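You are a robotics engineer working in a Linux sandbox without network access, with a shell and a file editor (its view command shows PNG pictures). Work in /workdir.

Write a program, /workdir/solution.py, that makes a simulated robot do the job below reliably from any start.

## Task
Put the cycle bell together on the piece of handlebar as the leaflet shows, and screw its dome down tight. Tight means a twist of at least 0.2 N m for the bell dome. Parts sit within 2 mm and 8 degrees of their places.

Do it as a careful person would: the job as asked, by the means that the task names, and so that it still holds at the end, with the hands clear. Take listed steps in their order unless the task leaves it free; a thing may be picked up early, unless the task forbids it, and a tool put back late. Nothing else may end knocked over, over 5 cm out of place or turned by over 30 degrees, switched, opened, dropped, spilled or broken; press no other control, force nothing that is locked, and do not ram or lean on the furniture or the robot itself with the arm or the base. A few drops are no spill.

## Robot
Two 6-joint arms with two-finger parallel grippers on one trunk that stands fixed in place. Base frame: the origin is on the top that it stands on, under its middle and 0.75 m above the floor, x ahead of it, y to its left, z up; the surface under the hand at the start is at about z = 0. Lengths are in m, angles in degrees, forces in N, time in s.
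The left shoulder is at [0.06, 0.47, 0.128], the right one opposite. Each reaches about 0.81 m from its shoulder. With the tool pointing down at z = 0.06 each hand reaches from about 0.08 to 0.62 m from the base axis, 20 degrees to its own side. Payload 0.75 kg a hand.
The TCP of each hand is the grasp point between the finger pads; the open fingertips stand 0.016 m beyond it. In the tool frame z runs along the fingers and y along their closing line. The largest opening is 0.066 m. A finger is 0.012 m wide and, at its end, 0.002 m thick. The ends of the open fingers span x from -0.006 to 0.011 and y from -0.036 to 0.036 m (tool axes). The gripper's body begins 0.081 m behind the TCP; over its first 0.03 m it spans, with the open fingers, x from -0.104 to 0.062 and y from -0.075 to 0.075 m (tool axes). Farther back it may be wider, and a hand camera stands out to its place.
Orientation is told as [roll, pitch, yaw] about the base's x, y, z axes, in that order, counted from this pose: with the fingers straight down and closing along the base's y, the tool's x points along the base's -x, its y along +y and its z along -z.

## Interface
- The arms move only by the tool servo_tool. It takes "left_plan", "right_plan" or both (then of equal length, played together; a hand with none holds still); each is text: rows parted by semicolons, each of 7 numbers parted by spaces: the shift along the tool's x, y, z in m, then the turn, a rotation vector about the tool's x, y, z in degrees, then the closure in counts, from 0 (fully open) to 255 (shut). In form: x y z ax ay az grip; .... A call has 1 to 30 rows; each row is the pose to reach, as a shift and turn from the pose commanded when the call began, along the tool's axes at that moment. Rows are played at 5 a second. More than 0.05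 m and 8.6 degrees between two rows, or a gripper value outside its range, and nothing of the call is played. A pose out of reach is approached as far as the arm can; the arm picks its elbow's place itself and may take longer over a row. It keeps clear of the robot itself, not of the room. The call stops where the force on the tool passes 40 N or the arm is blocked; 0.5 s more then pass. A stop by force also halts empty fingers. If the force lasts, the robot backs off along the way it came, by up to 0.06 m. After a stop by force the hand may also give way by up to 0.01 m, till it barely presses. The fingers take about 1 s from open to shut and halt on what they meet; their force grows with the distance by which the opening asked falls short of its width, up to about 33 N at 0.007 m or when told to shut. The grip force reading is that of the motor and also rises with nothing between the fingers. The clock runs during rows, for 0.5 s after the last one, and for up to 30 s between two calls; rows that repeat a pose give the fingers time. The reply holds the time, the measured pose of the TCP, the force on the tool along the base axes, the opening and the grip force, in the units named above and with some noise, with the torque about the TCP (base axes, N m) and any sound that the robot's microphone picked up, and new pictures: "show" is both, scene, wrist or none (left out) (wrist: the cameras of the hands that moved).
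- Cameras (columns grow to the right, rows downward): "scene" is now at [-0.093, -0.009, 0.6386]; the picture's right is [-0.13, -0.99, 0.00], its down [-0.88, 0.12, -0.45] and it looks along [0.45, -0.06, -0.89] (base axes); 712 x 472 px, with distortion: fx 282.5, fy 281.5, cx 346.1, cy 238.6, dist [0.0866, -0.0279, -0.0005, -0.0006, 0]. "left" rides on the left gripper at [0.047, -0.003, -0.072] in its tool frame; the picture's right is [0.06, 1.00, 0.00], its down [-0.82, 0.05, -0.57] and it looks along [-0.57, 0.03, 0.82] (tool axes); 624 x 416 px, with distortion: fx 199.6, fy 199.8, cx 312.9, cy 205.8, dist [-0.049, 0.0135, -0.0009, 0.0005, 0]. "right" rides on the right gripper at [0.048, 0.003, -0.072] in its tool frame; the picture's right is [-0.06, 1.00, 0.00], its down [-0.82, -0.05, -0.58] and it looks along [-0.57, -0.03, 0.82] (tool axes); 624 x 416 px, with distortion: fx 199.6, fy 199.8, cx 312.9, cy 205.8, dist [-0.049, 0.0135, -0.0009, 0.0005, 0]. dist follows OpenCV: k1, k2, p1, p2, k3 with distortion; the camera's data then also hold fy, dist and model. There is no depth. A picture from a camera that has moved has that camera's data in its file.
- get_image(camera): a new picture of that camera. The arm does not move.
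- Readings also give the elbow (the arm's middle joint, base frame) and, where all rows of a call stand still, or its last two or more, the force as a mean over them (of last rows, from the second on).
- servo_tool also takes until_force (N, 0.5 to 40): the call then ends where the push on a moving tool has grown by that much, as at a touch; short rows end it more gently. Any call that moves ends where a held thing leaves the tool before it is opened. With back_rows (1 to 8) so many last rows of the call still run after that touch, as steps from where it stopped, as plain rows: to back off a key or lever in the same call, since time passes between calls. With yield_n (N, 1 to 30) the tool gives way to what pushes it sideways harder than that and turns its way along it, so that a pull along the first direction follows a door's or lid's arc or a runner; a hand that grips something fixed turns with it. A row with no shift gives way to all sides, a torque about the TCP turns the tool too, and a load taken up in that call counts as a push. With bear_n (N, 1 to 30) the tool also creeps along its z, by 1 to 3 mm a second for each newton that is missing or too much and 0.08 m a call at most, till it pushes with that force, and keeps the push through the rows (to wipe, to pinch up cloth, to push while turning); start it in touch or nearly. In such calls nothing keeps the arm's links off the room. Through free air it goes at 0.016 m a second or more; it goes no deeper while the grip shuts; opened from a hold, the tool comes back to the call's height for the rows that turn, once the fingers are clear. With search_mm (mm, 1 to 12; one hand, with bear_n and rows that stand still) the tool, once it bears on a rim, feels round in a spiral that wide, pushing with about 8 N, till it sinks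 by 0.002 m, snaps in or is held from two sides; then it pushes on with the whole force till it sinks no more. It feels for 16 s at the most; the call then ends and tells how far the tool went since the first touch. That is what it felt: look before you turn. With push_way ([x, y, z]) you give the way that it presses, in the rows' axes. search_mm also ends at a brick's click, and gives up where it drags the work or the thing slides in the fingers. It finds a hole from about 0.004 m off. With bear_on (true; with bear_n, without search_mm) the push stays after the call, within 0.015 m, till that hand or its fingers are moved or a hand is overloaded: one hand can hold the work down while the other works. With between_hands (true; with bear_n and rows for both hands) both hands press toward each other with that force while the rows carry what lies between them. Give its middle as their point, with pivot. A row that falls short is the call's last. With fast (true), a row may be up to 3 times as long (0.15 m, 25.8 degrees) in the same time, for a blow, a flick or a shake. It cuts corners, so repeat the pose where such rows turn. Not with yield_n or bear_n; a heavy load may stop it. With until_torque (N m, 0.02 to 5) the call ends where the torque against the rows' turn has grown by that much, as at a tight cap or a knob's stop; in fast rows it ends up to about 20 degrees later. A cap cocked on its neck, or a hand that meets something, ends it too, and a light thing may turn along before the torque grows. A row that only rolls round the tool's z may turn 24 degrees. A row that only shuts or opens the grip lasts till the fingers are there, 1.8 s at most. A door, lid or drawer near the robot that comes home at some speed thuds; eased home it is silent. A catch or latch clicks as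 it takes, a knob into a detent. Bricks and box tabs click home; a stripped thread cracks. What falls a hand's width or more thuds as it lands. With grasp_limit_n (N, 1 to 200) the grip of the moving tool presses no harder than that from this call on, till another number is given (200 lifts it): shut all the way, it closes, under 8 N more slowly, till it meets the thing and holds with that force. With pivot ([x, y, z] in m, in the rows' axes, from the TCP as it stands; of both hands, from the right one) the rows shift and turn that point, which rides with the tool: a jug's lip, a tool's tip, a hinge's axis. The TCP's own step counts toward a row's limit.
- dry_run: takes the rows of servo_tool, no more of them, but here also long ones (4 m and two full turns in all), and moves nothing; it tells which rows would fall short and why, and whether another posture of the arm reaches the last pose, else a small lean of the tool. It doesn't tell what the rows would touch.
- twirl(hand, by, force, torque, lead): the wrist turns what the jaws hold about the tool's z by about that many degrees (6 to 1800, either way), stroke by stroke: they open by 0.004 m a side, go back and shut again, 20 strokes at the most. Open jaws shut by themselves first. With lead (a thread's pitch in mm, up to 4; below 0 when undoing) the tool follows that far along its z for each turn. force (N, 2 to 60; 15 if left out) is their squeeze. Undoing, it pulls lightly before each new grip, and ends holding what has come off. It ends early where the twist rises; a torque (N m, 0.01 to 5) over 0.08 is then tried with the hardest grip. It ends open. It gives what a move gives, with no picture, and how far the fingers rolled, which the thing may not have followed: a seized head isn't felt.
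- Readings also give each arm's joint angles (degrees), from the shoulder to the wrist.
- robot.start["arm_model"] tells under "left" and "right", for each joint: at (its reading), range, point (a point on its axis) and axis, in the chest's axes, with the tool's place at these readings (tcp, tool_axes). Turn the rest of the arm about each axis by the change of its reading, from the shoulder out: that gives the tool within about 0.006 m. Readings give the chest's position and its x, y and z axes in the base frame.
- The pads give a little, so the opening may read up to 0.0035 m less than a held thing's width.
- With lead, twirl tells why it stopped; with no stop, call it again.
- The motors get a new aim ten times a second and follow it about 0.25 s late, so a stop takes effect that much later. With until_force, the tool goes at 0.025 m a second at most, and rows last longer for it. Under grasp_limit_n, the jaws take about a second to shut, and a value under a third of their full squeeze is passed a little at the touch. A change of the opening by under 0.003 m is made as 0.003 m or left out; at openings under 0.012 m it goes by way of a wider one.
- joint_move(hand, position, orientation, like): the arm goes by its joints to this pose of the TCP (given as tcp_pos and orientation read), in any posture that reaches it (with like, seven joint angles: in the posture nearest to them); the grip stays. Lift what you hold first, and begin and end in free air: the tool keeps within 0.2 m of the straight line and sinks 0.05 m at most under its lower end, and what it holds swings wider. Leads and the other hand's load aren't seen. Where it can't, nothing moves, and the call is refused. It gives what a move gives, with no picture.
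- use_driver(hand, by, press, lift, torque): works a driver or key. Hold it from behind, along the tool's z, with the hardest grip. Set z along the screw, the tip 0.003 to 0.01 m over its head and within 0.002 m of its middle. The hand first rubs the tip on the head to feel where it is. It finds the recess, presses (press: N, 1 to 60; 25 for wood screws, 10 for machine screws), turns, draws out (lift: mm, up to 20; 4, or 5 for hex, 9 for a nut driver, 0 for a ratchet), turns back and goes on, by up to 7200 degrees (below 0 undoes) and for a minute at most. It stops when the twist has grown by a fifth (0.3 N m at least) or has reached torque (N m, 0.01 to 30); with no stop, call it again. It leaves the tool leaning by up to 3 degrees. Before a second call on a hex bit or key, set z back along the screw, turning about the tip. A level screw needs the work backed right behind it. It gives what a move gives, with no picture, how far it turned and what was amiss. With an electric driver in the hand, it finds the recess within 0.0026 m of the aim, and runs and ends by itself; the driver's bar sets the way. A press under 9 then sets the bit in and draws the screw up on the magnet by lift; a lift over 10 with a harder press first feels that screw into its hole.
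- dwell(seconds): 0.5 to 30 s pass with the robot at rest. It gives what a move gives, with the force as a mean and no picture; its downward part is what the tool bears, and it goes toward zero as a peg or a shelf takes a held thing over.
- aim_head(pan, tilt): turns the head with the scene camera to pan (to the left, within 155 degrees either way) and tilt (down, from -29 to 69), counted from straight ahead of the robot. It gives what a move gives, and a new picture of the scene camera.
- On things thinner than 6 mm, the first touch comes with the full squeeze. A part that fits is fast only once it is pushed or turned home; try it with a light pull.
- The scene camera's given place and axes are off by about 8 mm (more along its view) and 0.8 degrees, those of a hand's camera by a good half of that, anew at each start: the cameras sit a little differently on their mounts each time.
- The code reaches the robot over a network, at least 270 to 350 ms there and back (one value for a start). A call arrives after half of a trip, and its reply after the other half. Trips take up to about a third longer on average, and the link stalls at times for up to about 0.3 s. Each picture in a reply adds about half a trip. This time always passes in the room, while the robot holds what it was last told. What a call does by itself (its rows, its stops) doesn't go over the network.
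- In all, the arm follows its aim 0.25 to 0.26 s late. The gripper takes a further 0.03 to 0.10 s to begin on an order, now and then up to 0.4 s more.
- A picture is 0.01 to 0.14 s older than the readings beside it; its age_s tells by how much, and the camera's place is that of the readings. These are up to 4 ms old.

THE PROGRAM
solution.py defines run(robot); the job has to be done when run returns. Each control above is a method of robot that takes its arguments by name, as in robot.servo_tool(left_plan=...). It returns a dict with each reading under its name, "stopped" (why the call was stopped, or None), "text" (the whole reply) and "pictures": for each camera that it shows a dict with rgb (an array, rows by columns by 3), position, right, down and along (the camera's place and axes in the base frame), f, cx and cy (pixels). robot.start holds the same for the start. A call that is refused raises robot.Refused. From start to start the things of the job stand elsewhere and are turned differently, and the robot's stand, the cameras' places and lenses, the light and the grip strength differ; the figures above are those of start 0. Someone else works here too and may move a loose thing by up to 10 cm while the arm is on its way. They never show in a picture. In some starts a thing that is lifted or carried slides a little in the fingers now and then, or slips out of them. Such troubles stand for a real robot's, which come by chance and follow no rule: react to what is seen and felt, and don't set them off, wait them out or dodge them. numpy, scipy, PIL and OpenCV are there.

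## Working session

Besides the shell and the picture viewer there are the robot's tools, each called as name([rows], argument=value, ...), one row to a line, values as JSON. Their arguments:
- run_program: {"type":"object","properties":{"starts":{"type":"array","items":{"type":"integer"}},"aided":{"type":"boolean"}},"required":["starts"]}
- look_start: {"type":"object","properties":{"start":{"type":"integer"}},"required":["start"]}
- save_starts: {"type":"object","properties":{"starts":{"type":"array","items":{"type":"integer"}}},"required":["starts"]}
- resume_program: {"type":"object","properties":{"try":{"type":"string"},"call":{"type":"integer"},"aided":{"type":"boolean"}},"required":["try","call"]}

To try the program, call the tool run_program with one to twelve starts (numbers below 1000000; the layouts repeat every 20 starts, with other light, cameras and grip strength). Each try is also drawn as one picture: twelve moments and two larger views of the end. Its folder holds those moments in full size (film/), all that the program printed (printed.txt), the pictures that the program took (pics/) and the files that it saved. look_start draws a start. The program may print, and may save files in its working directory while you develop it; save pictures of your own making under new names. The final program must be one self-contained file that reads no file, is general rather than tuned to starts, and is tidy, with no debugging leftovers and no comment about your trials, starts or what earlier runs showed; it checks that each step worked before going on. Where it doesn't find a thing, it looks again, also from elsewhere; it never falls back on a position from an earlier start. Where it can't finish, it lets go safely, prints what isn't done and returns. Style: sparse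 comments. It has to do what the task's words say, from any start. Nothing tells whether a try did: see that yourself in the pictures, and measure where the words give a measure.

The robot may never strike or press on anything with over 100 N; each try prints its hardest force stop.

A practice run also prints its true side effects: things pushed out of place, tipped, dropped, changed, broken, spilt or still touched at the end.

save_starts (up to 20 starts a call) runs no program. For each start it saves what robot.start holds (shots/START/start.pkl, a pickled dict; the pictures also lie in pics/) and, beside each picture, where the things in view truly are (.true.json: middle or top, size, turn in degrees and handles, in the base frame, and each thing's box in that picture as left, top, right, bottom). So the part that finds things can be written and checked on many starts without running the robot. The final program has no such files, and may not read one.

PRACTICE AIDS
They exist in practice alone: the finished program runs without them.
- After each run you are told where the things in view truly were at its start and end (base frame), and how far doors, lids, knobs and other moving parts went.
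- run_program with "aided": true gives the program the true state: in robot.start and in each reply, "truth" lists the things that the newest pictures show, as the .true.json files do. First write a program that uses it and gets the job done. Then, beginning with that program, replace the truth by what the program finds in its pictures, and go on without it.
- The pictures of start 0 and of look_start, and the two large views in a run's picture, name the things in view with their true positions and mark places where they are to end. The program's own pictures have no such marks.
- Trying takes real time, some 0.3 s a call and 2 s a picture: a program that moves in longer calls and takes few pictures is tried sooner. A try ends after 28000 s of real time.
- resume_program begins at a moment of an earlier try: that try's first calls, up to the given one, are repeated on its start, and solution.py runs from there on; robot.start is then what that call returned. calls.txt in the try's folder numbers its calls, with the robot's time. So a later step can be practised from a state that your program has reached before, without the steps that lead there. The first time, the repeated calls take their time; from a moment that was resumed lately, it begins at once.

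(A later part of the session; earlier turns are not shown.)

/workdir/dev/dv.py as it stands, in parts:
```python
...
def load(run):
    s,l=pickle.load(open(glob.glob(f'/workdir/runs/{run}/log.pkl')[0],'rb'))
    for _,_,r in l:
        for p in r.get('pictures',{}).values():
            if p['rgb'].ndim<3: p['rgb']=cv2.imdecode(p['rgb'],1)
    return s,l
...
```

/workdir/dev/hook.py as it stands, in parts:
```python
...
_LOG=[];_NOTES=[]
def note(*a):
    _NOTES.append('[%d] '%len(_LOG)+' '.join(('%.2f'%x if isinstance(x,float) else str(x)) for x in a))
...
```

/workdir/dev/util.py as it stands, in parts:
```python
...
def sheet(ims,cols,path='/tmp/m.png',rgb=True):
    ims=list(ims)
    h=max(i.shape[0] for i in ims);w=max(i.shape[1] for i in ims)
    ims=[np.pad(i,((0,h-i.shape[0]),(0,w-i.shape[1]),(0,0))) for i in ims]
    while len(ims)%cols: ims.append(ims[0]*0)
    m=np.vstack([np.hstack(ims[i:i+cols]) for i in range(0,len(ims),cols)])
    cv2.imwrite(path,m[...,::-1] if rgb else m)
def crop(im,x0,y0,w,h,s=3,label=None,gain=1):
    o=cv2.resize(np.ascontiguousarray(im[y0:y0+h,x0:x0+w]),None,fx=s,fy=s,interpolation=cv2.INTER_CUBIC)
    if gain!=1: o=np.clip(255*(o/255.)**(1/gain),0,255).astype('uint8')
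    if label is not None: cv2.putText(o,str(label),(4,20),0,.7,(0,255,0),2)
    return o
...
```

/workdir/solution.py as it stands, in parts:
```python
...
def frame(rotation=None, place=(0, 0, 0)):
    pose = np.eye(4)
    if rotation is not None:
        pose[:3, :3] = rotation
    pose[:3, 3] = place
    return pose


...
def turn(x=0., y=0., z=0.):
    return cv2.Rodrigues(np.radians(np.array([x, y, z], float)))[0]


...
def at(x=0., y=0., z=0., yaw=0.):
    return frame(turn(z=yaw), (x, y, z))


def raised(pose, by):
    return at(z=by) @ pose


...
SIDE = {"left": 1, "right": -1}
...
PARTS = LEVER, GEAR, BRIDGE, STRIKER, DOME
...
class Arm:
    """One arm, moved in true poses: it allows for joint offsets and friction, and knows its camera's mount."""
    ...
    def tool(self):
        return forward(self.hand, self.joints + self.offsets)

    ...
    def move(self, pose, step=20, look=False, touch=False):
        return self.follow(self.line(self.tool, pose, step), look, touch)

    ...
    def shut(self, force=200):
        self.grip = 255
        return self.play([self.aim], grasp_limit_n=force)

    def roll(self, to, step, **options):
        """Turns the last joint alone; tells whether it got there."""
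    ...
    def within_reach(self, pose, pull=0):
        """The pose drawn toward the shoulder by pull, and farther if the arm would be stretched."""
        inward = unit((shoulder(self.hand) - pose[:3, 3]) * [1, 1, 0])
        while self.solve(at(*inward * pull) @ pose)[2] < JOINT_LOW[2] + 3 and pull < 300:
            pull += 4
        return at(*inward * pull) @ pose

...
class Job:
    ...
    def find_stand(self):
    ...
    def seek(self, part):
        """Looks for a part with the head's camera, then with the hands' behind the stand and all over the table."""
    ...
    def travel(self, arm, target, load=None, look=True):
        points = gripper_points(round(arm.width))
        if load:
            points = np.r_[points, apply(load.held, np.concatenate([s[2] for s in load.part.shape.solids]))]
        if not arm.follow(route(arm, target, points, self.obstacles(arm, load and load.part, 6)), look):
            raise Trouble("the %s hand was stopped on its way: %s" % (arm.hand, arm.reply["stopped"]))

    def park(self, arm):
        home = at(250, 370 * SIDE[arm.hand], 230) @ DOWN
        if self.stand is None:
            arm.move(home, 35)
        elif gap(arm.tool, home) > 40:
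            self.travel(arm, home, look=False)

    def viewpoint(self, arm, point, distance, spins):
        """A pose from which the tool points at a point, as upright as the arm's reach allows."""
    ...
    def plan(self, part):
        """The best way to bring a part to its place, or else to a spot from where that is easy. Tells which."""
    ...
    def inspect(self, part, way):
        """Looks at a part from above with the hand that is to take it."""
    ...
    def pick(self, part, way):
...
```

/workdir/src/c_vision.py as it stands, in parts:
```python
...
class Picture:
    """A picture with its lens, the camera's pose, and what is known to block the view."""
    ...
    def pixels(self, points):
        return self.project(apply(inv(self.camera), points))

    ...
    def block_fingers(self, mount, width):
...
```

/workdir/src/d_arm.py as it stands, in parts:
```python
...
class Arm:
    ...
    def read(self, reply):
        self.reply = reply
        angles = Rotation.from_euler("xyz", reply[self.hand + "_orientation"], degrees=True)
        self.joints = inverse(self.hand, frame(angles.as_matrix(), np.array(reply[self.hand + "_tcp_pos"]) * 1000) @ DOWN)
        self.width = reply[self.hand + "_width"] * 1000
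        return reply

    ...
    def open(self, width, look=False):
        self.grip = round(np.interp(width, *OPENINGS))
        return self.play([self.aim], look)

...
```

```bash
cd /workdir && grep -v -e 'sees' -e ' sight' -e '  held' runs/014_start100/notes.txt | cut -c1-150 | sed 's/  */ /g' | head -130
```

```text
[3] ===== thumb lever
[4] plan left final 0.51 Grip(yaw=180, depth=5, width=8.7, cost=0.0) lean 0.00 yaws 88.44 173.95 [341.12 -22.59]
[8] calib left [12.58 1.66 1. -0.55 0.98 3.54] 0.70 344.38
[9] calib left [-0.25 -0.48 -0.32 0.13 0.15 -0.05] 0.69 318.72
[11] calib left [ 0. -0.6 0.06 -0.05 0.04 0.07] 0.68 355.12
[12] calib left [-0.2 -0.16 0.03 0.1 0.08 -0.03] 0.70 354.07
[12] stand [378.55 -18.04] 2.04 offsets [ 0. 0.16 -0.02 0.91 -0.31 1.32]
[15] plan left final 1.24 Grip(yaw=0, depth=5, width=8.7, cost=0.0) lean 12.00 yaws -89.09 -3.76 [359.63 -20.71]
[18] refit [ 0.19 -0.21 0.09 0.04 0.04 -0.12] 0.75 at [389.09 183.05 0.12]
[19] refit [-0.01 0.03 0.14 0.05 0.03 -0.25] 0.76 at [389.12 183.06 0.26]
[20] at [-0.93 0.29 -0.53]
[22] width 7.30 32.60
[25] offset [ 0.66 0.2 31.77] [ 0.05 -0.7 0.1 ] over entry 14.77 [2.3, -4.2, 2.5]
[26] offset [ 1.64 -0.27 27.52] [-0.04 -0.69 -0.03] over entry 10.52 [2.0, -1.9, 1.9]
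[27] offset [-0.85 0.67 18.91] [-0.07 0.64 -0.01] over entry 1.91 [1.3, -0.2, 1.4]
[28] offset [ 0.93 -0.98 20.32] [-0.09 -0.07 0.35] over entry 3.32 [-0.6, 2.0, 0.0]
[29] offset [ 0.47 -0.7 18.85] [ 0.15 -0.02 -0.14] over entry 1.85 [4.3, -7.4, -0.2]
[30] offset [-0.14 0.58 17.34] [0.23 0.02 0.42] over entry 0.34 [5.1, -8.7, 0.6]
[31] offset [-0.77 0.94 19.11] [ 0.35 0.15 -0.12] over entry 2.11 [1.2, -1.3, -2.4]
[34] offset [ 1.98 -3.02 17.79] [-0.79 0.43 -0.53] over entry 0.79 [0.9, -5.1, 12.9]
[35] offset [ 2.24 -3.26 17.74] [-1.48 -0.59 0.51] over entry 0.74 [-1.3, 0.2, 20.0]
[35] NOT IN
[36] offset [ 0.7 -2.23 19.63] [-1.14 -0.26 0.75] over entry 2.63 [-2.2, 2.7, -2.8]
[37] offset [ 0.4 -0.41 23.37] [-0.33 -0.1 -0.03] over entry 6.37 [-3.3, 6.4, -0.8]
[38] offset [-0.03 0.68 21.27] [ 0.5 -0.2 -0.14] over entry 4.27 [-3.8, 8.1, -1.3]
[39] offset [-0.72 -0.55 21.03] [ 0.12 0.16 -0.03] over entry 4.03 [0.9, -4.3, -0.3]
[40] offset [ 0.07 -0.13 18.58] [ 0. -0.11 -0.1 ] over entry 1.58 [4.6, -9.3, -0.4]
[41] SLID
[41] offset [-1.31 0.2 13.56] [0.33 1.65 0.3 ] over entry -3.44 [-0.1, -2.2, 2.4]
[42] offset [-1.41 0.11 1.47] [-0.08 -0.03 -0.1 ] over entry -15.53 [1.3, -6.0, 2.9]
[43] offset [-1.31 0.05 1.42] [-0.18 -0.23 0.12] over entry -15.58 [-7.3, 12.2, 4.1]
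[44] offset [-1.36 0.14 1.39] [-0.22 -0.04 0.18] over entry -15.61 [-7.8, 11.2, 5.2]
[47] RESULT thumb lever [-0.32 0.22 1.32] [ 0.07 -3.14 -0.98] 0.65
[47] ===== gear wheel
[49] plan left final 1.34 Grip(yaw=0, depth=5, width=18, cost=0) lean 12.00 yaws -60.00 -57.96 [379.08 -33.03]
[51] plan left final 1.34 Grip(yaw=0, depth=5, width=18, cost=0) lean 12.00 yaws -60.00 -57.96 [379.08 -33.03]
[53] refit [-0.11 -0.24 -0.02 -0. 0.02 0. ] 0.93 at [202.85 150.19 -0.04]
[54] refit [-0.17 -0.08 0.07 -0.01 0.03 0. ] 0.90 at [202.7 150.29 0.03]
[55] at [-0.23 0.93 -0.69]
[57] width 16.10 32.70
[59] offset [-0.41 -0.98 29.33] [-0.18 -0.3 -0.2 ] over entry 12.33 [-5.7, 8.1, -1.4]
[60] offset [ 0.28 -1.36 24.61] [-0.17 -0.24 -0.23] over entry 7.61 [2.6, -2.0, 2.8]
[61] offset [ 0.29 0.45 21.76] [0.02 0.17 0.12] over entry 4.76 [3.7, -4.8, 1.2]
[62] offset [ 0.09 0.13 10.33] [ 0.13 -0.14 -0.21] over entry -6.67 [2.3, -4.3, 1.9]
[63] offset [ 0.29 -0.08 4.12] [ 0.1 -0.25 -0.34] over entry -12.88 [1.3, -1.2, 9.7]
[64] offset [ 0.43 -0.08 -0.64] [-0.04 -0.47 -0.28] over entry -17.64 [0.7, 1.1, 15.3]
[67] RESULT gear wheel [ 0.05 -0.02 -0.54] [-0.36 1.3 0. ] 0.67
[67] ===== gear bridge
[69] plan right final 5.84 Grip(yaw=90, depth=1.5, width=31, cost=0) lean 12.00 yaws 3.45 57.64 [369.36 -26.87]
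[73] calib right [ 5.66 12.66 5.06 1.42 -3.93 -1.33] 0.68 366.31
[74] calib right [ 0.18 1.45 0.53 0.01 -0.63 -0.31] 0.70 344.61
[76] calib right [-0.53 -0.7 -0.41 -0.22 -0.1 0. ] 0.74 326.28
[77] calib right [0.17 0.2 0.03 0.13 0.02 0.05] 0.72 334.00
[77] stand [357.66 -12.71] 1.67 offsets [ 0. 0.24 -0.05 2.69 3.36 -1.05]
[79] plan right final 2.70 Grip(yaw=90, depth=1.5, width=31, cost=0) lean 0.00 yaws 3.95 57.27 [348.41 -21.48]
[81] refit [-0.31 -0.25 -0.36 0.02 0. 0.02] 0.94 at [ 399.72 -110.88 -0.36]
[82] refit [-0.19 -0.11 -0.36 -0.02 -0. -0.33] 0.89 at [ 399.59 -110.7 -0.72]
[83] at [-0.02 -0.82 -0.2 ]
[85] width 29.70 33.40
[87] offset [ 1.97 -0.73 26.82] [ 0.63 -0.39 -0.42] over entry 20.02 [-4.1, -7.3, -2.0]
[88] offset [-0.18 -0.08 14.28] [-0.15 -0. 0.95] over entry 7.48 [-0.5, -1.5, 0.2]
[89] offset [-0.13 -0.33 9.67] [-0.15 -0.18 0.63] over entry 2.87 [0.0, 1.3, 1.4]
[90] offset [0.04 0.28 5.51] [0.04 0.06 0.32] over entry -1.29 [0.5, 2.1, 11.7]
[91] offset [ 0.22 -0.09 -0.85] [ 0.2 -0.04 -0.08] over entry -7.65 [0.4, 1.1, 12.6]
[94] RESULT gear bridge [ 0.06 0.24 -1.38] [ 0.69 -0.12 -0.26] 0.56
[94] ===== striker
[96] plan right final 0.65 Grip(yaw=90, depth=14, width=41, cost=0.5) lean 0.00 yaws 68.55 1.67 [357.66 -12.71]
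[98] plan right final 0.65 Grip(yaw=90, depth=14, width=41, cost=0.5) lean 0.00 yaws 70.39 1.67 [357.66 -12.71]
[100] refit [-0.64 -0.39 -0.68 -0.01 -0.01 0.02] 0.56 at [ 338.55 -149.15 -0.74]
[101] refit [-0.32 0.18 -0.29 -0.02 -0. -0. ] 0.59 at [ 338.31 -148.87 -1.03]
[102] at [-1.69 -0.48 -2.04]
[103] at [-1.01 0.48 -0.85]
[104] at [-0.02 -0.6 -0.36]
[106] width 39.90 33.00
[108] offset [ 0.57 0.41 42.1 ] [-0.41 -0.27 0.25] over entry 13.10 [-5.6, -8.1, -2.1]
[109] offset [ 0.59 -1.34 28.82] [-0.36 -0.89 0.15] over entry -0.18 [3.4, 4.9, -0.6]
[110] offset [-0.2 -0.21 30.37] [-0.11 -0.11 -0.61] over entry 1.37 [3.2, 5.2, -0.1]
[111] offset [-0.22 0.52 24.41] [0.06 0.16 0.21] over entry -4.59 [4.6, 6.5, 1.1]
[112] offset [ 0.32 -0.26 -0.16] [0.47 0.17 0.17] over entry -29.16 [0.3, 1.1, 1.3]
[115] RESULT striker [ 0.07 -0.06 -0.7 ] [ 0.25 0.01 -0.22] 0.45
[115] ===== dome
[117] plan left final 1.02 Grip(yaw=0, depth=5, width=58.6, cost=0) lean 12.00 yaws -60.00 -57.96 [378.55 -18.04]
[119] plan left final 1.02 Grip(yaw=0, depth=5, width=58.6, cost=0) lean 12.00 yaws -60.00 -57.96 [378.55 -18.04]
[121] refit [ 0.43 -0.27 0.15 0.03 0.03 0. ] 0.57 at [308.45 149.54 0.04]
[122] refit [ 0.08 -0.26 0.51 0.04 0.02 0. ] 0.57 at [308.26 149.34 0.56]
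[123] at [0.79 0.06 0.43]
[125] width 58.10 33.00
[127] offset [ 0.82 0.95 27.81] [ 0.09 -0.28 0.65] over entry 21.81 [1.0, -1.5, 2.2]
[128] offset [ 0.32 -0.47 12.09] [-0.03 -0.04 -0.01] over entry 6.09 [0.9, -2.6, 1.2]
[129] offset [-0.69 0.58 11.39] [ 0.06 0.34 -0.51] over entry 5.39 [-0.7, 0.1, 0.1]
[130] offset [ 0.73 -0.49 7.73] [ 0.22 -0.56 -0.06] over entry 1.73 [3.6, -4.6, 0.5]
[131] offset [0.21 0.12 8.19] [0.07 0.13 0.37] over entry 2.19 [-4.5, 5.4, -2.4]
[132] offset [-0.14 0.62 0.93] [ 0.14 0.54 -0.3 ] over entry -5.07 [-0.7, 1.3, 14.5]
[135] RESULT dome [-0.21 0.35 1.08] [0.97 0.38 0. ] 0.58
[142] at [ 0.51 0.24 -0.24]
[147] stroke 299.63 57.70 15.90 tip [-0.64 0.37 61.55] [-0.04, 0.29, 0.07]
[155] at [-0. 0.59 0.89]
[160] stroke 599.47 58.40 16.30 tip [-0.38 0.37 60.89] [0.0, 0.1, 0.07]
[168] at [ 0.99 -0.19 0.85]
[169] at [-0.01 -0.1 -0.4 ]
[174] stroke 898.64 57.00 15.70 tip [-0.55 -0.8 59.24] [0.13, 0.04, 0.08]
[182] at [-0.51 -0.57 -2.62]
[183] at [-0.02 0.26 1.63]
[184] at [ 0.19 -0.26 -2.47]
[185] at [-0.12 -0.46 -1.25]
[190] STOPPED stopped in row 4 (right hand): the torque grew by the amount asked; the commanded pose is now the measured one
[190] stroke 1089.95 58.40 16.70 tip [ 0.11 0.06 58.02] [-0.08, 0.11, -0.24]
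[191] tighten 40.99 0.11
[192] tighten 41.44 0.32
[193] tighten 43.21 0.36
[194] tighten 44.62 0.30
[195] tighten 46.21 0.30
[196] tighten 48.07 0.16
[197] tighten 50.00 0.14
[198] tighten 51.43 0.09
[201] RESULT thumb lever [-0.29 0.25 0.08] [ 0.57 -0.62 -1.39] 0.61
[201] RESULT dome [-0.45 -0.08 -1.39] [-0.5 0.09 -0. ] 0.84
```

```bash
cd /workdir && cut -c1-170 runs/014_start101/notes.txt | sed 's/  */ /g' | sed -n '14,60p' | grep -v -e 'sees [gsd]'; grep -A12 '=== gear bridge' runs/014_start114/notes.txt | head -16| cut -c1-170
```

```text
[4] plan right final 1.86 Grip(yaw=0, depth=5, width=8.7, cost=0.0) lean 12.00 yaws 90.60 -5.32 [351.6 26.04]
[8] calib right [2.97 2.76 3.21 0.21 0.17 1.75] 0.83 344.07
[9] calib right [ 0.27 -0.26 0.34 0.02 -0.16 -0.09] 0.76 353.55
[11] calib right [-0.03 -0.31 -0.12 0.02 0.03 0.04] 0.81 320.98
[12] calib right [ 0. -0.04 -0.01 -0.06 -0. 0.07] 0.81 341.35
[12] stand [375.46 30.42] 1.70 offsets [ 0. 0.39 -0.07 -0.28 -0.18 0.5 ]
[14] sees thumb lever 0.62 [504.7 -46.36 -0. ] 88.01 moved 2.63
[14] plan right final 1.94 Grip(yaw=180, depth=5, width=8.7, cost=0.0) lean 12.00 yaws -91.99 175.90 [356.53 27.86]
[17] refit [ 0.43 0.46 -0.3 0.04 0.05 -0. ] 0.87 at [504.25 -45.91 -0.31]
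[18] refit [ 0.22 -0.03 -0.52 0.05 0.06 0.13] 0.82 at [504.29 -45.69 -0.82]
[19] at [-1.83 -0.82 -5.42]
[20] at [1.21 1.1 2.26]
[21] at [-0.43 -0.72 -5.43]
[22] at [0.9 0.3 0.47]
[24] width 7.60 24.30
[25] held [-0.39 -0.02 0.02 -0.03 -0.91 0.99] 0.67 loose [-0.12 0.03 0.35 0.01 -3.72 1.06] 0.73
[26] STOPPED stopped in row 9 (right hand): the held thing left the tool; the commanded pose is now the measured one
[26] TROUBLE the right hand was stopped on its way: stopped in row 9 (right hand): the held thing left the tool; the commanded pose is now the measured one
[28] ===== thumb lever
[30] sees thumb lever 0.35 [531.82 -84.82 0. ] -87.68 moved 47.06
[30] plan right final 8.54 Grip(yaw=60, depth=5, width=8.7, cost=3.0) lean 24.00 yaws -27.68 55.90 [356.53 27.86]
[32] sees thumb lever 0.33 [529.74 -90.16 -0.01] -93.79 moved 5.73
[32] plan right final 8.33 Grip(yaw=60, depth=5, width=8.7, cost=3.0) lean 36.00 yaws -33.79 55.90 [356.53 27.86]
[34] refit [ 0.27 0.77 0.26 0.01 -0.02 -3.36] 0.24 at [530.48 -90.48 0.25]
[34] TROUBLE the thumb lever has moved
[36] ===== thumb lever
[38] sees thumb lever 0.38 [531.19 -83.16 0. ] -83.94 moved 7.15
[38] plan right final 7.84 Grip(yaw=60, depth=5, width=8.7, cost=3.0) lean 24.00 yaws -23.94 55.90 [356.53 27.86]
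[40] sees thumb lever 0.34 [529.65 -89.64 -0. ] -94.67 moved 6.66
[40] plan right final 8.33 Grip(yaw=60, depth=5, width=8.7, cost=3.0) lean 36.00 yaws -34.67 55.90 [356.53 27.86]
[42] refit [ 1.06 1.73 0.19 0. -0.02 -1.97] 0.22 at [531.29 -90.84 0.18]
[42] TROUBLE the thumb lever has moved
[44] ===== thumb lever
[46] sees thumb lever 0.38 [532.13 -84.79 0. ] -83.62 moved 5.45
[62] ===== gear bridge
[64]   sees striker 0.41 [282.57  75.02   0.  ] 58.10 moved 0.16
[64]   sees dome 0.60 [464.9  -60.8   -0.01] 0.00 moved 0.21
[64]   sees striker rest 0.93 [ 294.09 -293.7    -0.01] 90.03 moved 0.14
[66]   sees gear bridge 0.84 [ 370.86 -132.7    -0.01] 114.90 moved 0.00
[66]   sees striker 0.45 [282.12  70.67  -0.  ] 60.80 moved 4.38
[66]   sees dome 0.84 [443.79 -58.07  -0.05] 0.00 moved 21.28
[66]   sees striker rest 0.80 [ 289.43 -294.24   -0.05] 90.77 moved 4.68
[66]  plan right final 11.14 Grip(yaw=90, depth=1.5, width=31, cost=0) lean 24.00 yaws -155.10 56.16 [321.61 -85.28]
[68]   sees gear bridge 0.96 [ 369.91 -131.74   -0.04] 114.89 moved 1.35
[68]   sees striker 0.52 [278.74  73.17   0.07] 61.11 moved 4.21
[68] TROUBLE no hand can take the gear bridge where it lies
[70] ===== gear bridge
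[73]   sees striker 0.45 [282.54  74.98   0.  ] 58.49 moved 4.21
[73]   sees dome 0.73 [447.44 -57.61   0.  ] -0.00 moved 3.67
[73]   sees striker rest 0.93 [ 293.92 -293.81   -0.  ] 90.34 moved 4.50
```

```bash
cd /workdir && grep -e tighten -e stroke -e RESULT -e 'NOT IN' runs/014_start105/notes.txt | cut -c1-120; python3 - <<'E'
exec(open('/workdir/dev/dv.py').read())
s,l=load('014_start100')
for n,k,r in l[186:201]:
    print(r['t'],r['right_joint angles'][6],r['right_wrist_torque'],r['right_wrist_force'],r['right_width'],r['right_finger_force'],[(t['yaw'],t['foot_top_z']) for t in r.get('truth',[]) if 'dome' in t['name']],[x for x in r if not x.startswith(('left','right','chest','head')) and x not in('t','text','stopped','pictures','truth')])
s,l=load('014_start101')
for n,k,r in l[24:27]: print(r['t'],r['right_tcp_pos'],r['right_width'],r['text'].split('\n')[-2:],[t for t in r.get('truth',[]) if 'lever' in t['name']])
ims=[]
for i in (31,33):
    p=Picture(l[i][2]['pictures']['right']); ims.append(crop(p.rgb.astype('uint8'),212,70,200,160,3))
sheet(ims,2)
E
```

```text
[31]   RESULT thumb lever [-0.11  0.08 -0.46] [-0.29 -0.04  1.05] 0.68
[55]   RESULT gear wheel [-0.04 -0.1  -0.65] [-0.11  0.32 -0.  ] 0.65
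[99]   RESULT gear bridge [ 0.12  0.08 -0.94] [ 0.82 -0.06  0.58] 0.58
[118]   RESULT striker [ 0.   -0.29 -0.65] [ 0.15 -0.26  0.22] 0.49
[146]   RESULT dome [-0.2   0.24  1.11] [ 0.08 -0.01  0.  ] 0.75
[157]   stroke 298.83 57.60 16.00 tip [ 0.04  0.63 60.28] [-0.27, 0.12, 0.04]
[171]   stroke 597.90 58.50 15.90 tip [-0.07  0.44 60.97] [0.03, 0.16, 0.03]
[184]   stroke 897.19 57.30 15.80 tip [-0.75  0.77 62.29] [-0.1, 0.25, 0.08]
[197]   stroke 1085.42 57.60 14.00 tip [-0.37  0.55 61.15] [0.1, 0.07, -0.18]
[198]    tighten 37.94 0.04
[199]    tighten 38.45 0.38
[200]    tighten 39.97 0.36
[201]    tighten 41.47 0.34
[202]    tighten 42.65 0.50
[203]    tighten 44.05 0.52
[204]    tighten 45.70 0.55
[205]    tighten 46.78 0.51
[208]   RESULT thumb lever [ 0.05  0.18 -0.55] [0.12 0.13 2.11] 0.46
[208]   RESULT dome [ 0.13  0.33 -1.77] [ 0.04 -1.29 -0.  ] 0.73
504.6 -150.3 [-0.13, 0.04, 0.02] [-1.2, -1.0, 0.8] 0.0584 16.0 [(138.0, [0.053, 0.082])] []
505.8 -150.3 [-0.21, 0.09, 0.01] [1.4, 3.5, 5.8] 0.0584 15.8 [(138.0, [0.053, 0.082])] []
510.1 18.8 [-0.07, -0.15, 0.09] [0.8, 0.6, 1.0] 0.0584 15.9 [(-32.0, [0.053, 0.082])] []
511.8 41.0 [-0.08, 0.11, -0.24] [3.5, 5.5, 5.3] 0.0584 16.7 [(-53.0, [0.053, 0.082])] ['stopped in row 4 (right hand)']
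513.2 40.9 [-0.07, 0.13, 0.11] [3.7, 4.8, 4.3] 0.0584 15.8 [(-53.0, [0.053, 0.082])] []
514.8 41.4 [0.03, -0.13, 0.32] [-0.1, -1.9, -0.6] 0.0584 16.4 [(-53.0, [0.053, 0.082])] []
516.2 43.1 [0.03, -0.12, 0.36] [-1.7, -2.6, -0.6] 0.0584 16.9 [(-53.0, [0.053, 0.082])] []
517.7 44.6 [0.05, 0.07, 0.3] [-0.5, 0.9, 0.2] 0.0584 17.0 [(-53.0, [0.053, 0.082])] []
519.2 46.2 [0.09, -0.06, 0.3] [-2.4, -2.3, -0.4] 0.0584 17.0 [(-53.0, [0.053, 0.082])] []
520.8 48.0 [0.02, -0.14, 0.16] [-3.1, -6.1, -0.7] 0.0584 16.3 [(-53.0, [0.053, 0.082])] []
522.2 49.9 [0.05, -0.01, 0.14] [-2.7, -2.9, -0.6] 0.0584 15.5 [(-53.0, [0.053, 0.082])] []
524.2 51.3 [-0.06, 0.1, 0.09] [1.3, 2.5, 3.7] 0.0581 16.6 [(-53.0, [0.053, 0.082])] []
525.5 51.3 [0.01, 0.05, -0.19] [3.0, 3.3, -0.7] 0.0577 15.9 [(-53.0, [0.053, 0.082])] []
527.0 50.6 [-0.04, 0.02, 0.0] [2.1, 2.1, 0.3] 0.0661 0.0 [(-53.0, [0.053, 0.082])] []
529.1 50.2 [0.1, -0.08, 0.0] [0.9, -0.2, -2.1] 0.0661 0.1 [(-53.0, [0.053, 0.082])] []
74.6 [0.5023, -0.0504, 0.0321] 0.0076 ['chest axes: [[1.0, 0.0, 0.0], [0.0, 1.0, 0.0], [0.0, 0.0, 1.0]]', 'head pan, tilt: [0.1, 58.0]'] [{'name': 'red thumb lever', 'centre': [0.504, -0.051, 0.017], 'size': [0.024, 0.044, 0.015], 'yaw': 1.0, 'tilt': 1, 'foot_top_z': [0.009, 0.024]}]
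78.2 [0.4857, -0.0665, 0.1241] 0.0 ['head pan, tilt: [0.1, 58.0]', 'stopped in row 9 (right hand): the held thing left the tool; the commanded pose is now the measured one'] [{'name': 'red thumb lever', 'centre': [0.519, -0.081, 0.009], 'size': [0.024, 0.044, 0.015], 'yaw': -103.0, 'tilt': 90, 'foot_top_z': [-0.007, 0.025]}]
79.7 [0.4858, -0.0665, 0.1244] 0.03 ['chest axes: [[1.0, 0.0, 0.0], [0.0, 1.0, 0.0], [0.0, 0.0, 1.0]]', 'head pan, tilt: [0.1, 58.0]'] [{'name': 'red thumb lever', 'centre': [0.519, -0.081, 0.009], 'size': [0.024, 0.044, 0.015], 'yaw': -103.0, 'tilt': 90, 'foot_top_z': [-0.007, 0.025]}]
```

View /tmp/m.png

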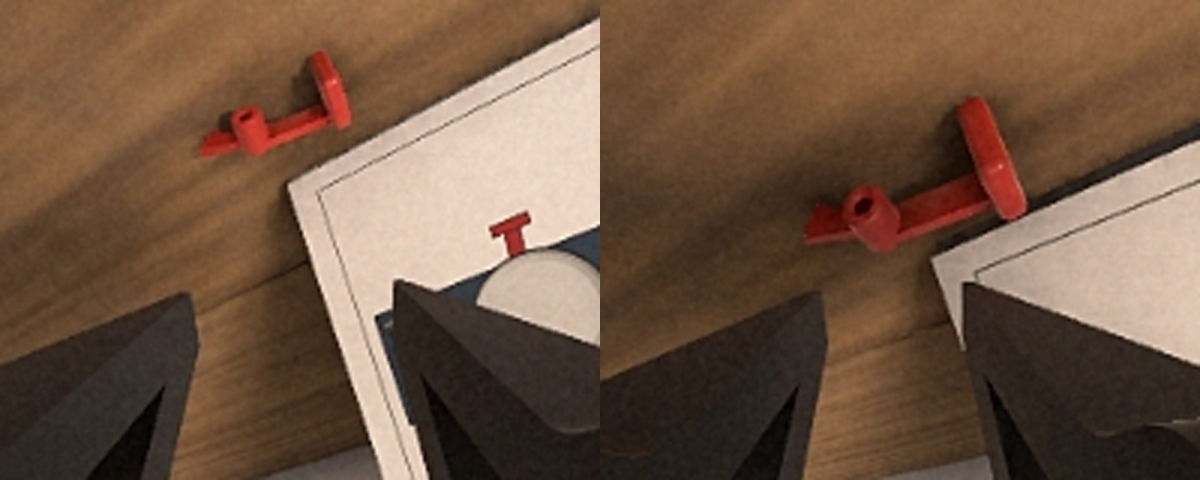

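```bash
cd /workdir && cp solution.py /tmp/v1.py && cat src/*.py > solution.py && cat >> solution.py <<'E'
def run(robot):
    arm=max([Arm(robot,h) for h in SIDE],key=lambda a:-a.tool[2,3]); arm.grip=255
    arm.shut(200)
    for k in range(12):
        arm.roll(arm.aim[5]+2,.5); r=robot.get_image(camera=arm.hand)
        note(arm.joints[5],arm.reply[arm.hand+'_wrist_torque'][2],arm.reply[arm.hand+'_finger_force'],[(t['yaw'],t['foot_top_z']) for t in r.get('truth',[]) if 'dome' in t['name']],[x for x in arm.reply if not x.startswith(('left','right','chest','head')) and x not in('t','text','stopped','pictures','truth')])
E
cat dev/hook.py >> solution.py
```

```text
(no output)
```

resume_program(try="014_start105", call=205, aided=true)

```text
start 105: the program ran to its end; ended at 547 s after 25 calls; force stops 0; side effects: bell dome is still touched; picture: runs/015_start105/film.png
truly, at the start (base frame, m): red thumb lever middle [0.407, 0.059, 0.008], turned -5.0 degrees; cream gear wheel middle [0.24, 0.069, 0.005], turned -100.0 degrees; blue gear bridge middle [0.362, -0.058, 0.003], turned -71.0 degrees; bell striker middle [0.423, -0.075, 0.011], turned -3.0 degrees; bell dome middle [0.134, 0.086, 0.015], turned -131.0 degrees; striker rest middle [0.285, -0.18, 0.01], turned -90.0 degrees; bell leaflet middle [0.566, -0.062, 0.133], turned -91.0 degrees
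truly, at the end (base frame, m): red thumb lever middle [0.301, 0.027, 0.054], turned -88.0 degrees; bell dome middle [0.325, 0.03, 0.068], turned -129.0 degrees; striker rest middle [0.285, -0.18, 0.01], turned -90.0 degrees; bell leaflet middle [0.566, -0.062, 0.133], turned -91.0 degrees
calls 25 pics 12 t 546.5 cpu 0
```

```bash
cd /workdir && cat runs/015*/notes.txt; cat src/*.py > solution.py && cat >> solution.py <<'E'
def run(robot):
    J=Job(robot); rng=np.random.default_rng(int(abs(robot.start['left_tcp_pos'][0])*1e5))
    for arm in J.arms: J.park(arm)
    J.find_stand()
    names={'thumb lever':'lever','gear wheel':'gear','gear bridge':'bridge','striker':'bell striker','dome':'dome'}
    for part in PARTS:
        try:
            J.seek(part); way,_=J.plan(part); J.inspect(part,way); way,_=J.plan(part); arm=way.arm
            if arm.stand is None: J.inspect(part,way); way,_=J.plan(part)
            load=J.pick(part,way)
            arm.move(arm.within_reach(raised(arm.tool,rng.uniform(30,70))),15)
            arm.grip=0; arm.move(arm.within_reach(raised(arm.tool,45)@frame(turn(x=5,y=5)),15),7); robot.dwell(seconds=2)
            J.park(arm); r=robot.aim_head(pan=0,tilt=58)
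            t=[t for t in r['truth'] if names[part.name] in t['name']]
            note('DROP',part.name,J.places[part.name][:2,3],[(x['centre'],x['yaw'],x['tilt']) for x in t])
            c=np.array(t[0]['centre'])*1000
            for d,sp in ((100,0),(55,90),(55,-90)):
                v=J.viewpoint(arm,c,d,[sp])
                if v is not None:
                    J.travel(arm,v); note('VIEW',part.name,arm.hand); _LOG[-1][2]['cam']=(part.name,arm.hand,arm.tool@arm.mount,arm.mount,arm.width,arm.stand,t[0])
            J.places[part.name]=at(*c[:2])
        except Exception as e: note('ERR',e)
E
cat dev/hook.py >> solution.py
```

```text
[3] 47.63 0.90 32.80 [(-129.0, [0.053, 0.082])] []
[5] 49.31 0.90 32.90 [(-129.0, [0.053, 0.082])] []
[7] 51.93 0.82 33.10 [(-129.0, [0.053, 0.082])] []
[9] 55.42 0.38 30.60 [(-129.0, [0.053, 0.082])] []
[11] 57.25 0.48 29.90 [(-129.0, [0.053, 0.082])] []
[13] 58.92 0.55 29.10 [(-129.0, [0.053, 0.082])] []
[15] 60.58 0.64 28.70 [(-129.0, [0.053, 0.082])] []
[17] 62.31 0.77 28.60 [(-129.0, [0.053, 0.082])] []
[19] 63.85 0.83 28.30 [(-129.0, [0.053, 0.082])] []
[21] 68.98 0.03 30.30 [(-129.0, [0.053, 0.082])] []
[23] 70.41 0.20 26.00 [(-129.0, [0.053, 0.082])] []
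[25] 72.14 0.18 30.00 [(-129.0, [0.053, 0.082])] []
```

run_program(starts=[102,103,106,111,115,118], aided=true)

```text
start 102: the program ran to its end; ended at 374 s after 129 calls; force stops 0; side effects: none; picture: runs/016_start102/film.png
truly, at the start (base frame, m): red thumb lever middle [0.184, 0.078, 0.008], turned 133.0 degrees; cream gear wheel middle [0.404, 0.088, 0.005], turned -111.0 degrees; blue gear bridge middle [0.253, -0.1, 0.003], turned -110.0 degrees; bell striker middle [0.344, 0.172, 0.011], turned 21.0 degrees; bell dome middle [0.331, -0.267, 0.015], turned 38.0 degrees; striker rest middle [0.285, -0.18, 0.01], turned -90.0 degrees; bell leaflet middle [0.531, 0.069, 0.133], turned -91.0 degrees
truly, at the end (base frame, m): red thumb lever middle [0.191, 0.041, 0.022], turned 10.0 degrees; cream gear wheel middle [0.401, 0.092, 0.005], turned -114.0 degrees; blue gear bridge middle [0.259, -0.05, 0.003], turned -113.0 degrees; bell striker middle [0.342, 0.173, 0.011], turned 21.0 degrees; bell dome middle [0.328, -0.27, 0.015], turned 36.0 degrees; striker rest middle [0.285, -0.18, 0.01], turned -90.0 degrees; scrap tray middle [0.32, 0.57, 0.013], turned -90.0 degrees; new seal middle [0.23, 0.65, 0.007], turned -90.0 degrees; cracked seal middle [0.415, 0.64, 0.007], turned -90.0 degrees; bell leaflet middle [0.531, 0.069, 0.133], turned -91.0 degrees
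calls 129 pics 60 t 374.0 cpu 26

start 103: the program ran to its end; ended at 354 s after 124 calls; force stops 0; side effects: none; picture: runs/016_start103/film.png
truly, at the start (base frame, m): red thumb lever middle [0.26, 0.124, 0.008], turned -165.0 degrees; cream gear wheel middle [0.311, 0.085, 0.005], turned -25.0 degrees; blue gear bridge middle [0.193, -0.028, 0.003], turned -32.0 degrees; bell striker middle [0.213, -0.149, 0.011], turned -153.0 degrees; bell dome middle [0.123, -0.173, 0.015], turned 127.0 degrees; striker rest middle [0.235, -0.23, 0.01], turned -90.0 degrees; bell leaflet middle [0.52, -0.078, 0.133], turned -89.0 degrees
truly, at the end (base frame, m): red thumb lever middle [0.3, 0.073, 0.01], turned 180.0 degrees; cream gear wheel middle [0.321, 0.081, 0.005], turned 12.0 degrees; blue gear bridge middle [0.193, -0.021, 0.003], turned -62.0 degrees; bell striker middle [0.232, -0.145, 0.006], turned -106.0 degrees; bell dome middle [0.173, -0.152, 0.015], turned 118.0 degrees; striker rest middle [0.235, -0.23, 0.01], turned -90.0 degrees; scrap tray middle [0.27, 0.52, 0.013], turned -90.0 degrees; new seal middle [0.18, 0.6, 0.007], turned -90.0 degrees; cracked seal middle [0.365, 0.59, 0.007], turned -90.0 degrees; bell leaflet middle [0.52, -0.078, 0.133], turned -89.0 degrees
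calls 124 pics 60 t 353.9 cpu 24

start 106: the program ran to its end; ended at 326 s after 121 calls; force stops 0; side effects: none; picture: runs/016_start106/film.png
truly, at the start (base frame, m): red thumb lever middle [0.358, -0.091, 0.008], turned -4.0 degrees; cream gear wheel middle [0.149, 0.075, 0.005], turned -156.0 degrees; blue gear bridge middle [0.358, -0.215, 0.003], turned -75.0 degrees; bell striker middle [0.087, -0.058, 0.011], turned -83.0 degrees; bell dome middle [0.347, -0.306, 0.015], turned -140.0 degrees; cracked seal middle [0.365, 0.54, 0.007], turned -90.0 degrees; pump leaflet middle [0.538, 0.66, 0.133], turned -90.0 degrees; scrap tray middle [0.27, 0.47, 0.013], turned -90.0 degrees; striker rest middle [0.235, -0.28, 0.01], turned -90.0 degrees; new seal middle [0.18, 0.55, 0.007], turned -90.0 degrees
truly, at the end (base frame, m): red thumb lever middle [0.388, -0.008, 0.008], turned -18.0 degrees; cream gear wheel middle [0.149, 0.073, 0.005], turned -170.0 degrees; blue gear bridge middle [0.355, -0.219, 0.003], turned -68.0 degrees; bell striker middle [0.047, -0.071, 0.011], turned -83.0 degrees; bell dome middle [0.345, -0.306, 0.015], turned -141.0 degrees; striker rest middle [0.235, -0.28, 0.01], turned -90.0 degrees; scrap tray middle [0.27, 0.47, 0.013], turned -90.0 degrees; new seal middle [0.18, 0.55, 0.007], turned -90.0 degrees; bell leaflet middle [0.533, -0.051, 0.133], turned -87.0 degrees; cracked seal middle [0.365, 0.54, 0.007], turned -90.0 degrees; pump leaflet middle [0.538, 0.66, 0.133], turned -90.0 degrees
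calls 121 pics 53 t 325.8 cpu 24

start 111: the program ran to its end; ended at 339 s after 117 calls; force stops 0; side effects: none; picture: runs/016_start111/film.png
truly, at the start (base frame, m): red thumb lever middle [0.261, 0.229, 0.008], turned -62.0 degrees; cream gear wheel middle [0.211, -0.118, 0.005], turned 39.0 degrees; blue gear bridge middle [0.285, -0.017, 0.003], turned -107.0 degrees; bell striker middle [0.172, 0.095, 0.011], turned 82.0 degrees; bell dome middle [0.021, 0.147, 0.015], turned 39.0 degrees; bell leaflet middle [0.463, 0.069, 0.133], turned -94.0 degrees; striker rest middle [0.185, -0.18, 0.01], turned -90.0 degrees; scrap tray middle [0.22, 0.57, 0.013], turned -90.0 degrees; cracked seal middle [0.315, 0.64, 0.007], turned -90.0 degrees; pump leaflet middle [0.488, 0.76, 0.133], turned -90.0 degrees; new seal middle [0.13, 0.65, 0.007], turned -90.0 degrees
truly, at the end (base frame, m): red thumb lever middle [0.295, 0.266, 0.008], turned -113.0 degrees; cream gear wheel middle [0.211, -0.115, 0.005], turned 27.0 degrees; blue gear bridge middle [0.257, -0.08, 0.003], turned -105.0 degrees; bell striker middle [0.172, 0.095, 0.011], turned 82.0 degrees; bell dome middle [0.026, 0.152, 0.015], turned 37.0 degrees; striker rest middle [0.185, -0.18, 0.01], turned -90.0 degrees; bell leaflet middle [0.463, 0.069, 0.133], turned -94.0 degrees
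calls 117 pics 47 t 338.4 cpu 25

start 115: the program ran to its end; ended at 325 s after 114 calls; force stops 0; side effects: none; picture: runs/016_start115/film.png
truly, at the start (base frame, m): red thumb lever middle [0.197, 0.239, 0.008], turned 91.0 degrees; cream gear wheel middle [0.376, 0.107, 0.005], turned -125.0 degrees; blue gear bridge middle [0.302, -0.082, 0.003], turned -53.0 degrees; bell striker middle [0.237, -0.067, 0.011], turned -18.0 degrees; bell dome middle [0.205, 0.065, 0.015], turned -12.0 degrees; bell leaflet middle [0.529, 0.093, 0.133], turned -89.0 degrees; striker rest middle [0.285, -0.18, 0.01], turned -90.0 degrees; scrap tray middle [0.32, 0.57, 0.013], turned -90.0 degrees
truly, at the end (base frame, m): red thumb lever middle [0.216, 0.19, 0.008], turned 32.0 degrees; cream gear wheel middle [0.376, 0.108, 0.005], turned -126.0 degrees; blue gear bridge middle [0.299, -0.086, 0.003], turned -48.0 degrees; bell striker middle [0.237, -0.066, 0.011], turned -18.0 degrees; bell dome middle [0.205, 0.067, 0.015], turned -13.0 degrees; striker rest middle [0.285, -0.18, 0.01], turned -90.0 degrees; bell leaflet middle [0.529, 0.093, 0.133], turned -89.0 degrees
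calls 114 pics 54 t 324.3 cpu 25

start 118: the program ran to its end; ended at 360 s after 127 calls; force stops 0; side effects: none; picture: runs/016_start118/film.png
truly, at the start (base frame, m): red thumb lever middle [0.346, -0.048, 0.008], turned 93.0 degrees; cream gear wheel middle [0.237, -0.126, 0.005], turned 178.0 degrees; blue gear bridge middle [0.215, -0.076, 0.003], turned -42.0 degrees; bell striker middle [0.166, 0.066, 0.011], turned 144.0 degrees; bell dome middle [0.092, -0.154, 0.015], turned 158.0 degrees; bell leaflet middle [0.498, 0.048, 0.133], turned -95.0 degrees; striker rest middle [0.235, -0.18, 0.01], turned -90.0 degrees
truly, at the end (base frame, m): red thumb lever middle [0.31, 0.001, 0.008], turned 7.0 degrees; cream gear wheel middle [0.212, -0.112, 0.005], turned -170.0 degrees; blue gear bridge middle [0.213, -0.078, 0.003], turned -38.0 degrees; bell striker middle [0.179, 0.07, 0.006], turned 124.0 degrees; bell dome middle [0.092, -0.156, 0.015], turned 159.0 degrees; striker rest middle [0.235, -0.18, 0.01], turned -90.0 degrees; scrap tray middle [0.27, 0.57, 0.013], turned -90.0 degrees; new seal middle [0.18, 0.65, 0.007], turned -90.0 degrees; cracked seal middle [0.365, 0.64, 0.007], turned -90.0 degrees; bell leaflet middle [0.498, 0.048, 0.133], turned -95.0 degrees
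calls 127 pics 53 t 359.1 cpu 23
```

```bash
cd /workdir && grep -h -e ERR -e STOPPED runs/016*/notes.txt | cut -c1-150 | sort | uniq | cut -d']' -f2 | sort | uniq -c; cat >> dev/dv.py <<'E'
def drop_views():
    out=[]
    for run in sorted(glob.glob('/workdir/runs/016_*')):
        s,l=load(run.split('/')[-1])
        for _,_,r in l:
            if 'cam' in r:
                name,hand,cam,mount,width,stand,t=r['cam']; p=Picture(r['pictures'][hand]); p.camera=cam; p.block_fingers(mount,width)
                out.append((run[-3:],name,p,stand,t))
    return out
E
python3 - <<'E'
exec(open('/workdir/dev/dv.py').read())
V=drop_views(); ims=[]; seen={}
for run,name,p,S,t in V:
    seen[run,name]=seen.get((run,name),0)+1
    if seen[run,name]==1: print(run,name,t['centre'],t['tilt'],end=' | ')
    if (t['tilt']>3 or (run in('102','118') and name!='thumb lever')) and seen[run,name]>1:
        u=p.pixels(np.array(t['centre'])*1000).astype(int)
        ims.append(crop(p.rgb.astype('uint8'),max(0,u[0]-55),max(0,u[1]-50),110,100,2,'%s %d'%(run,t['tilt'])))
sheet(ims,6)
E
```

```text
      1  ERR the gear bridge has moved
      1  ERR the thumb lever has moved
102 thumb lever [0.191, 0.041, 0.022] 90 | 102 gear wheel [0.401, 0.092, 0.005] 0 | 102 gear bridge [0.251, -0.102, 0.003] 0 | 102 striker [0.342, 0.173, 0.011] 0 | 102 dome [0.328, -0.27, 0.015] 0 | 103 thumb lever [0.3, 0.073, 0.01] 7 | 103 gear wheel [0.321, 0.081, 0.005] 0 | 103 gear bridge [0.193, -0.021, 0.003] 0 | 103 striker [0.213, -0.149, 0.011] 0 | 103 dome [0.173, -0.152, 0.015] 0 | 106 thumb lever [0.388, -0.008, 0.008] 0 | 106 gear wheel [0.149, 0.073, 0.005] 0 | 106 gear bridge [0.355, -0.219, 0.003] 0 | 106 striker [0.047, -0.071, 0.011] 180 | 106 dome [0.345, -0.306, 0.015] 0 | 111 thumb lever [0.295, 0.266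, 0.008] 0 | 111 gear wheel [0.211, -0.115, 0.005] 0 | 111 striker [0.172, 0.095, 0.011] 0 | 111 dome [0.026, 0.152, 0.015] 0 | 115 gear wheel [0.376, 0.108, 0.005] 0 | 115 gear bridge [0.299, -0.086, 0.003] 0 | 115 striker [0.237, -0.066, 0.011] 0 | 115 dome [0.205, 0.067, 0.015] 0 | 118 thumb lever [0.31, 0.001, 0.008] 90 | 118 gear wheel [0.212, -0.112, 0.005] 180 | 118 gear bridge [0.213, -0.078, 0.003] 0 | 118 striker [0.179, 0.07, 0.006] 90 | 118 dome [0.092, -0.156, 0.015] 0 | 
```

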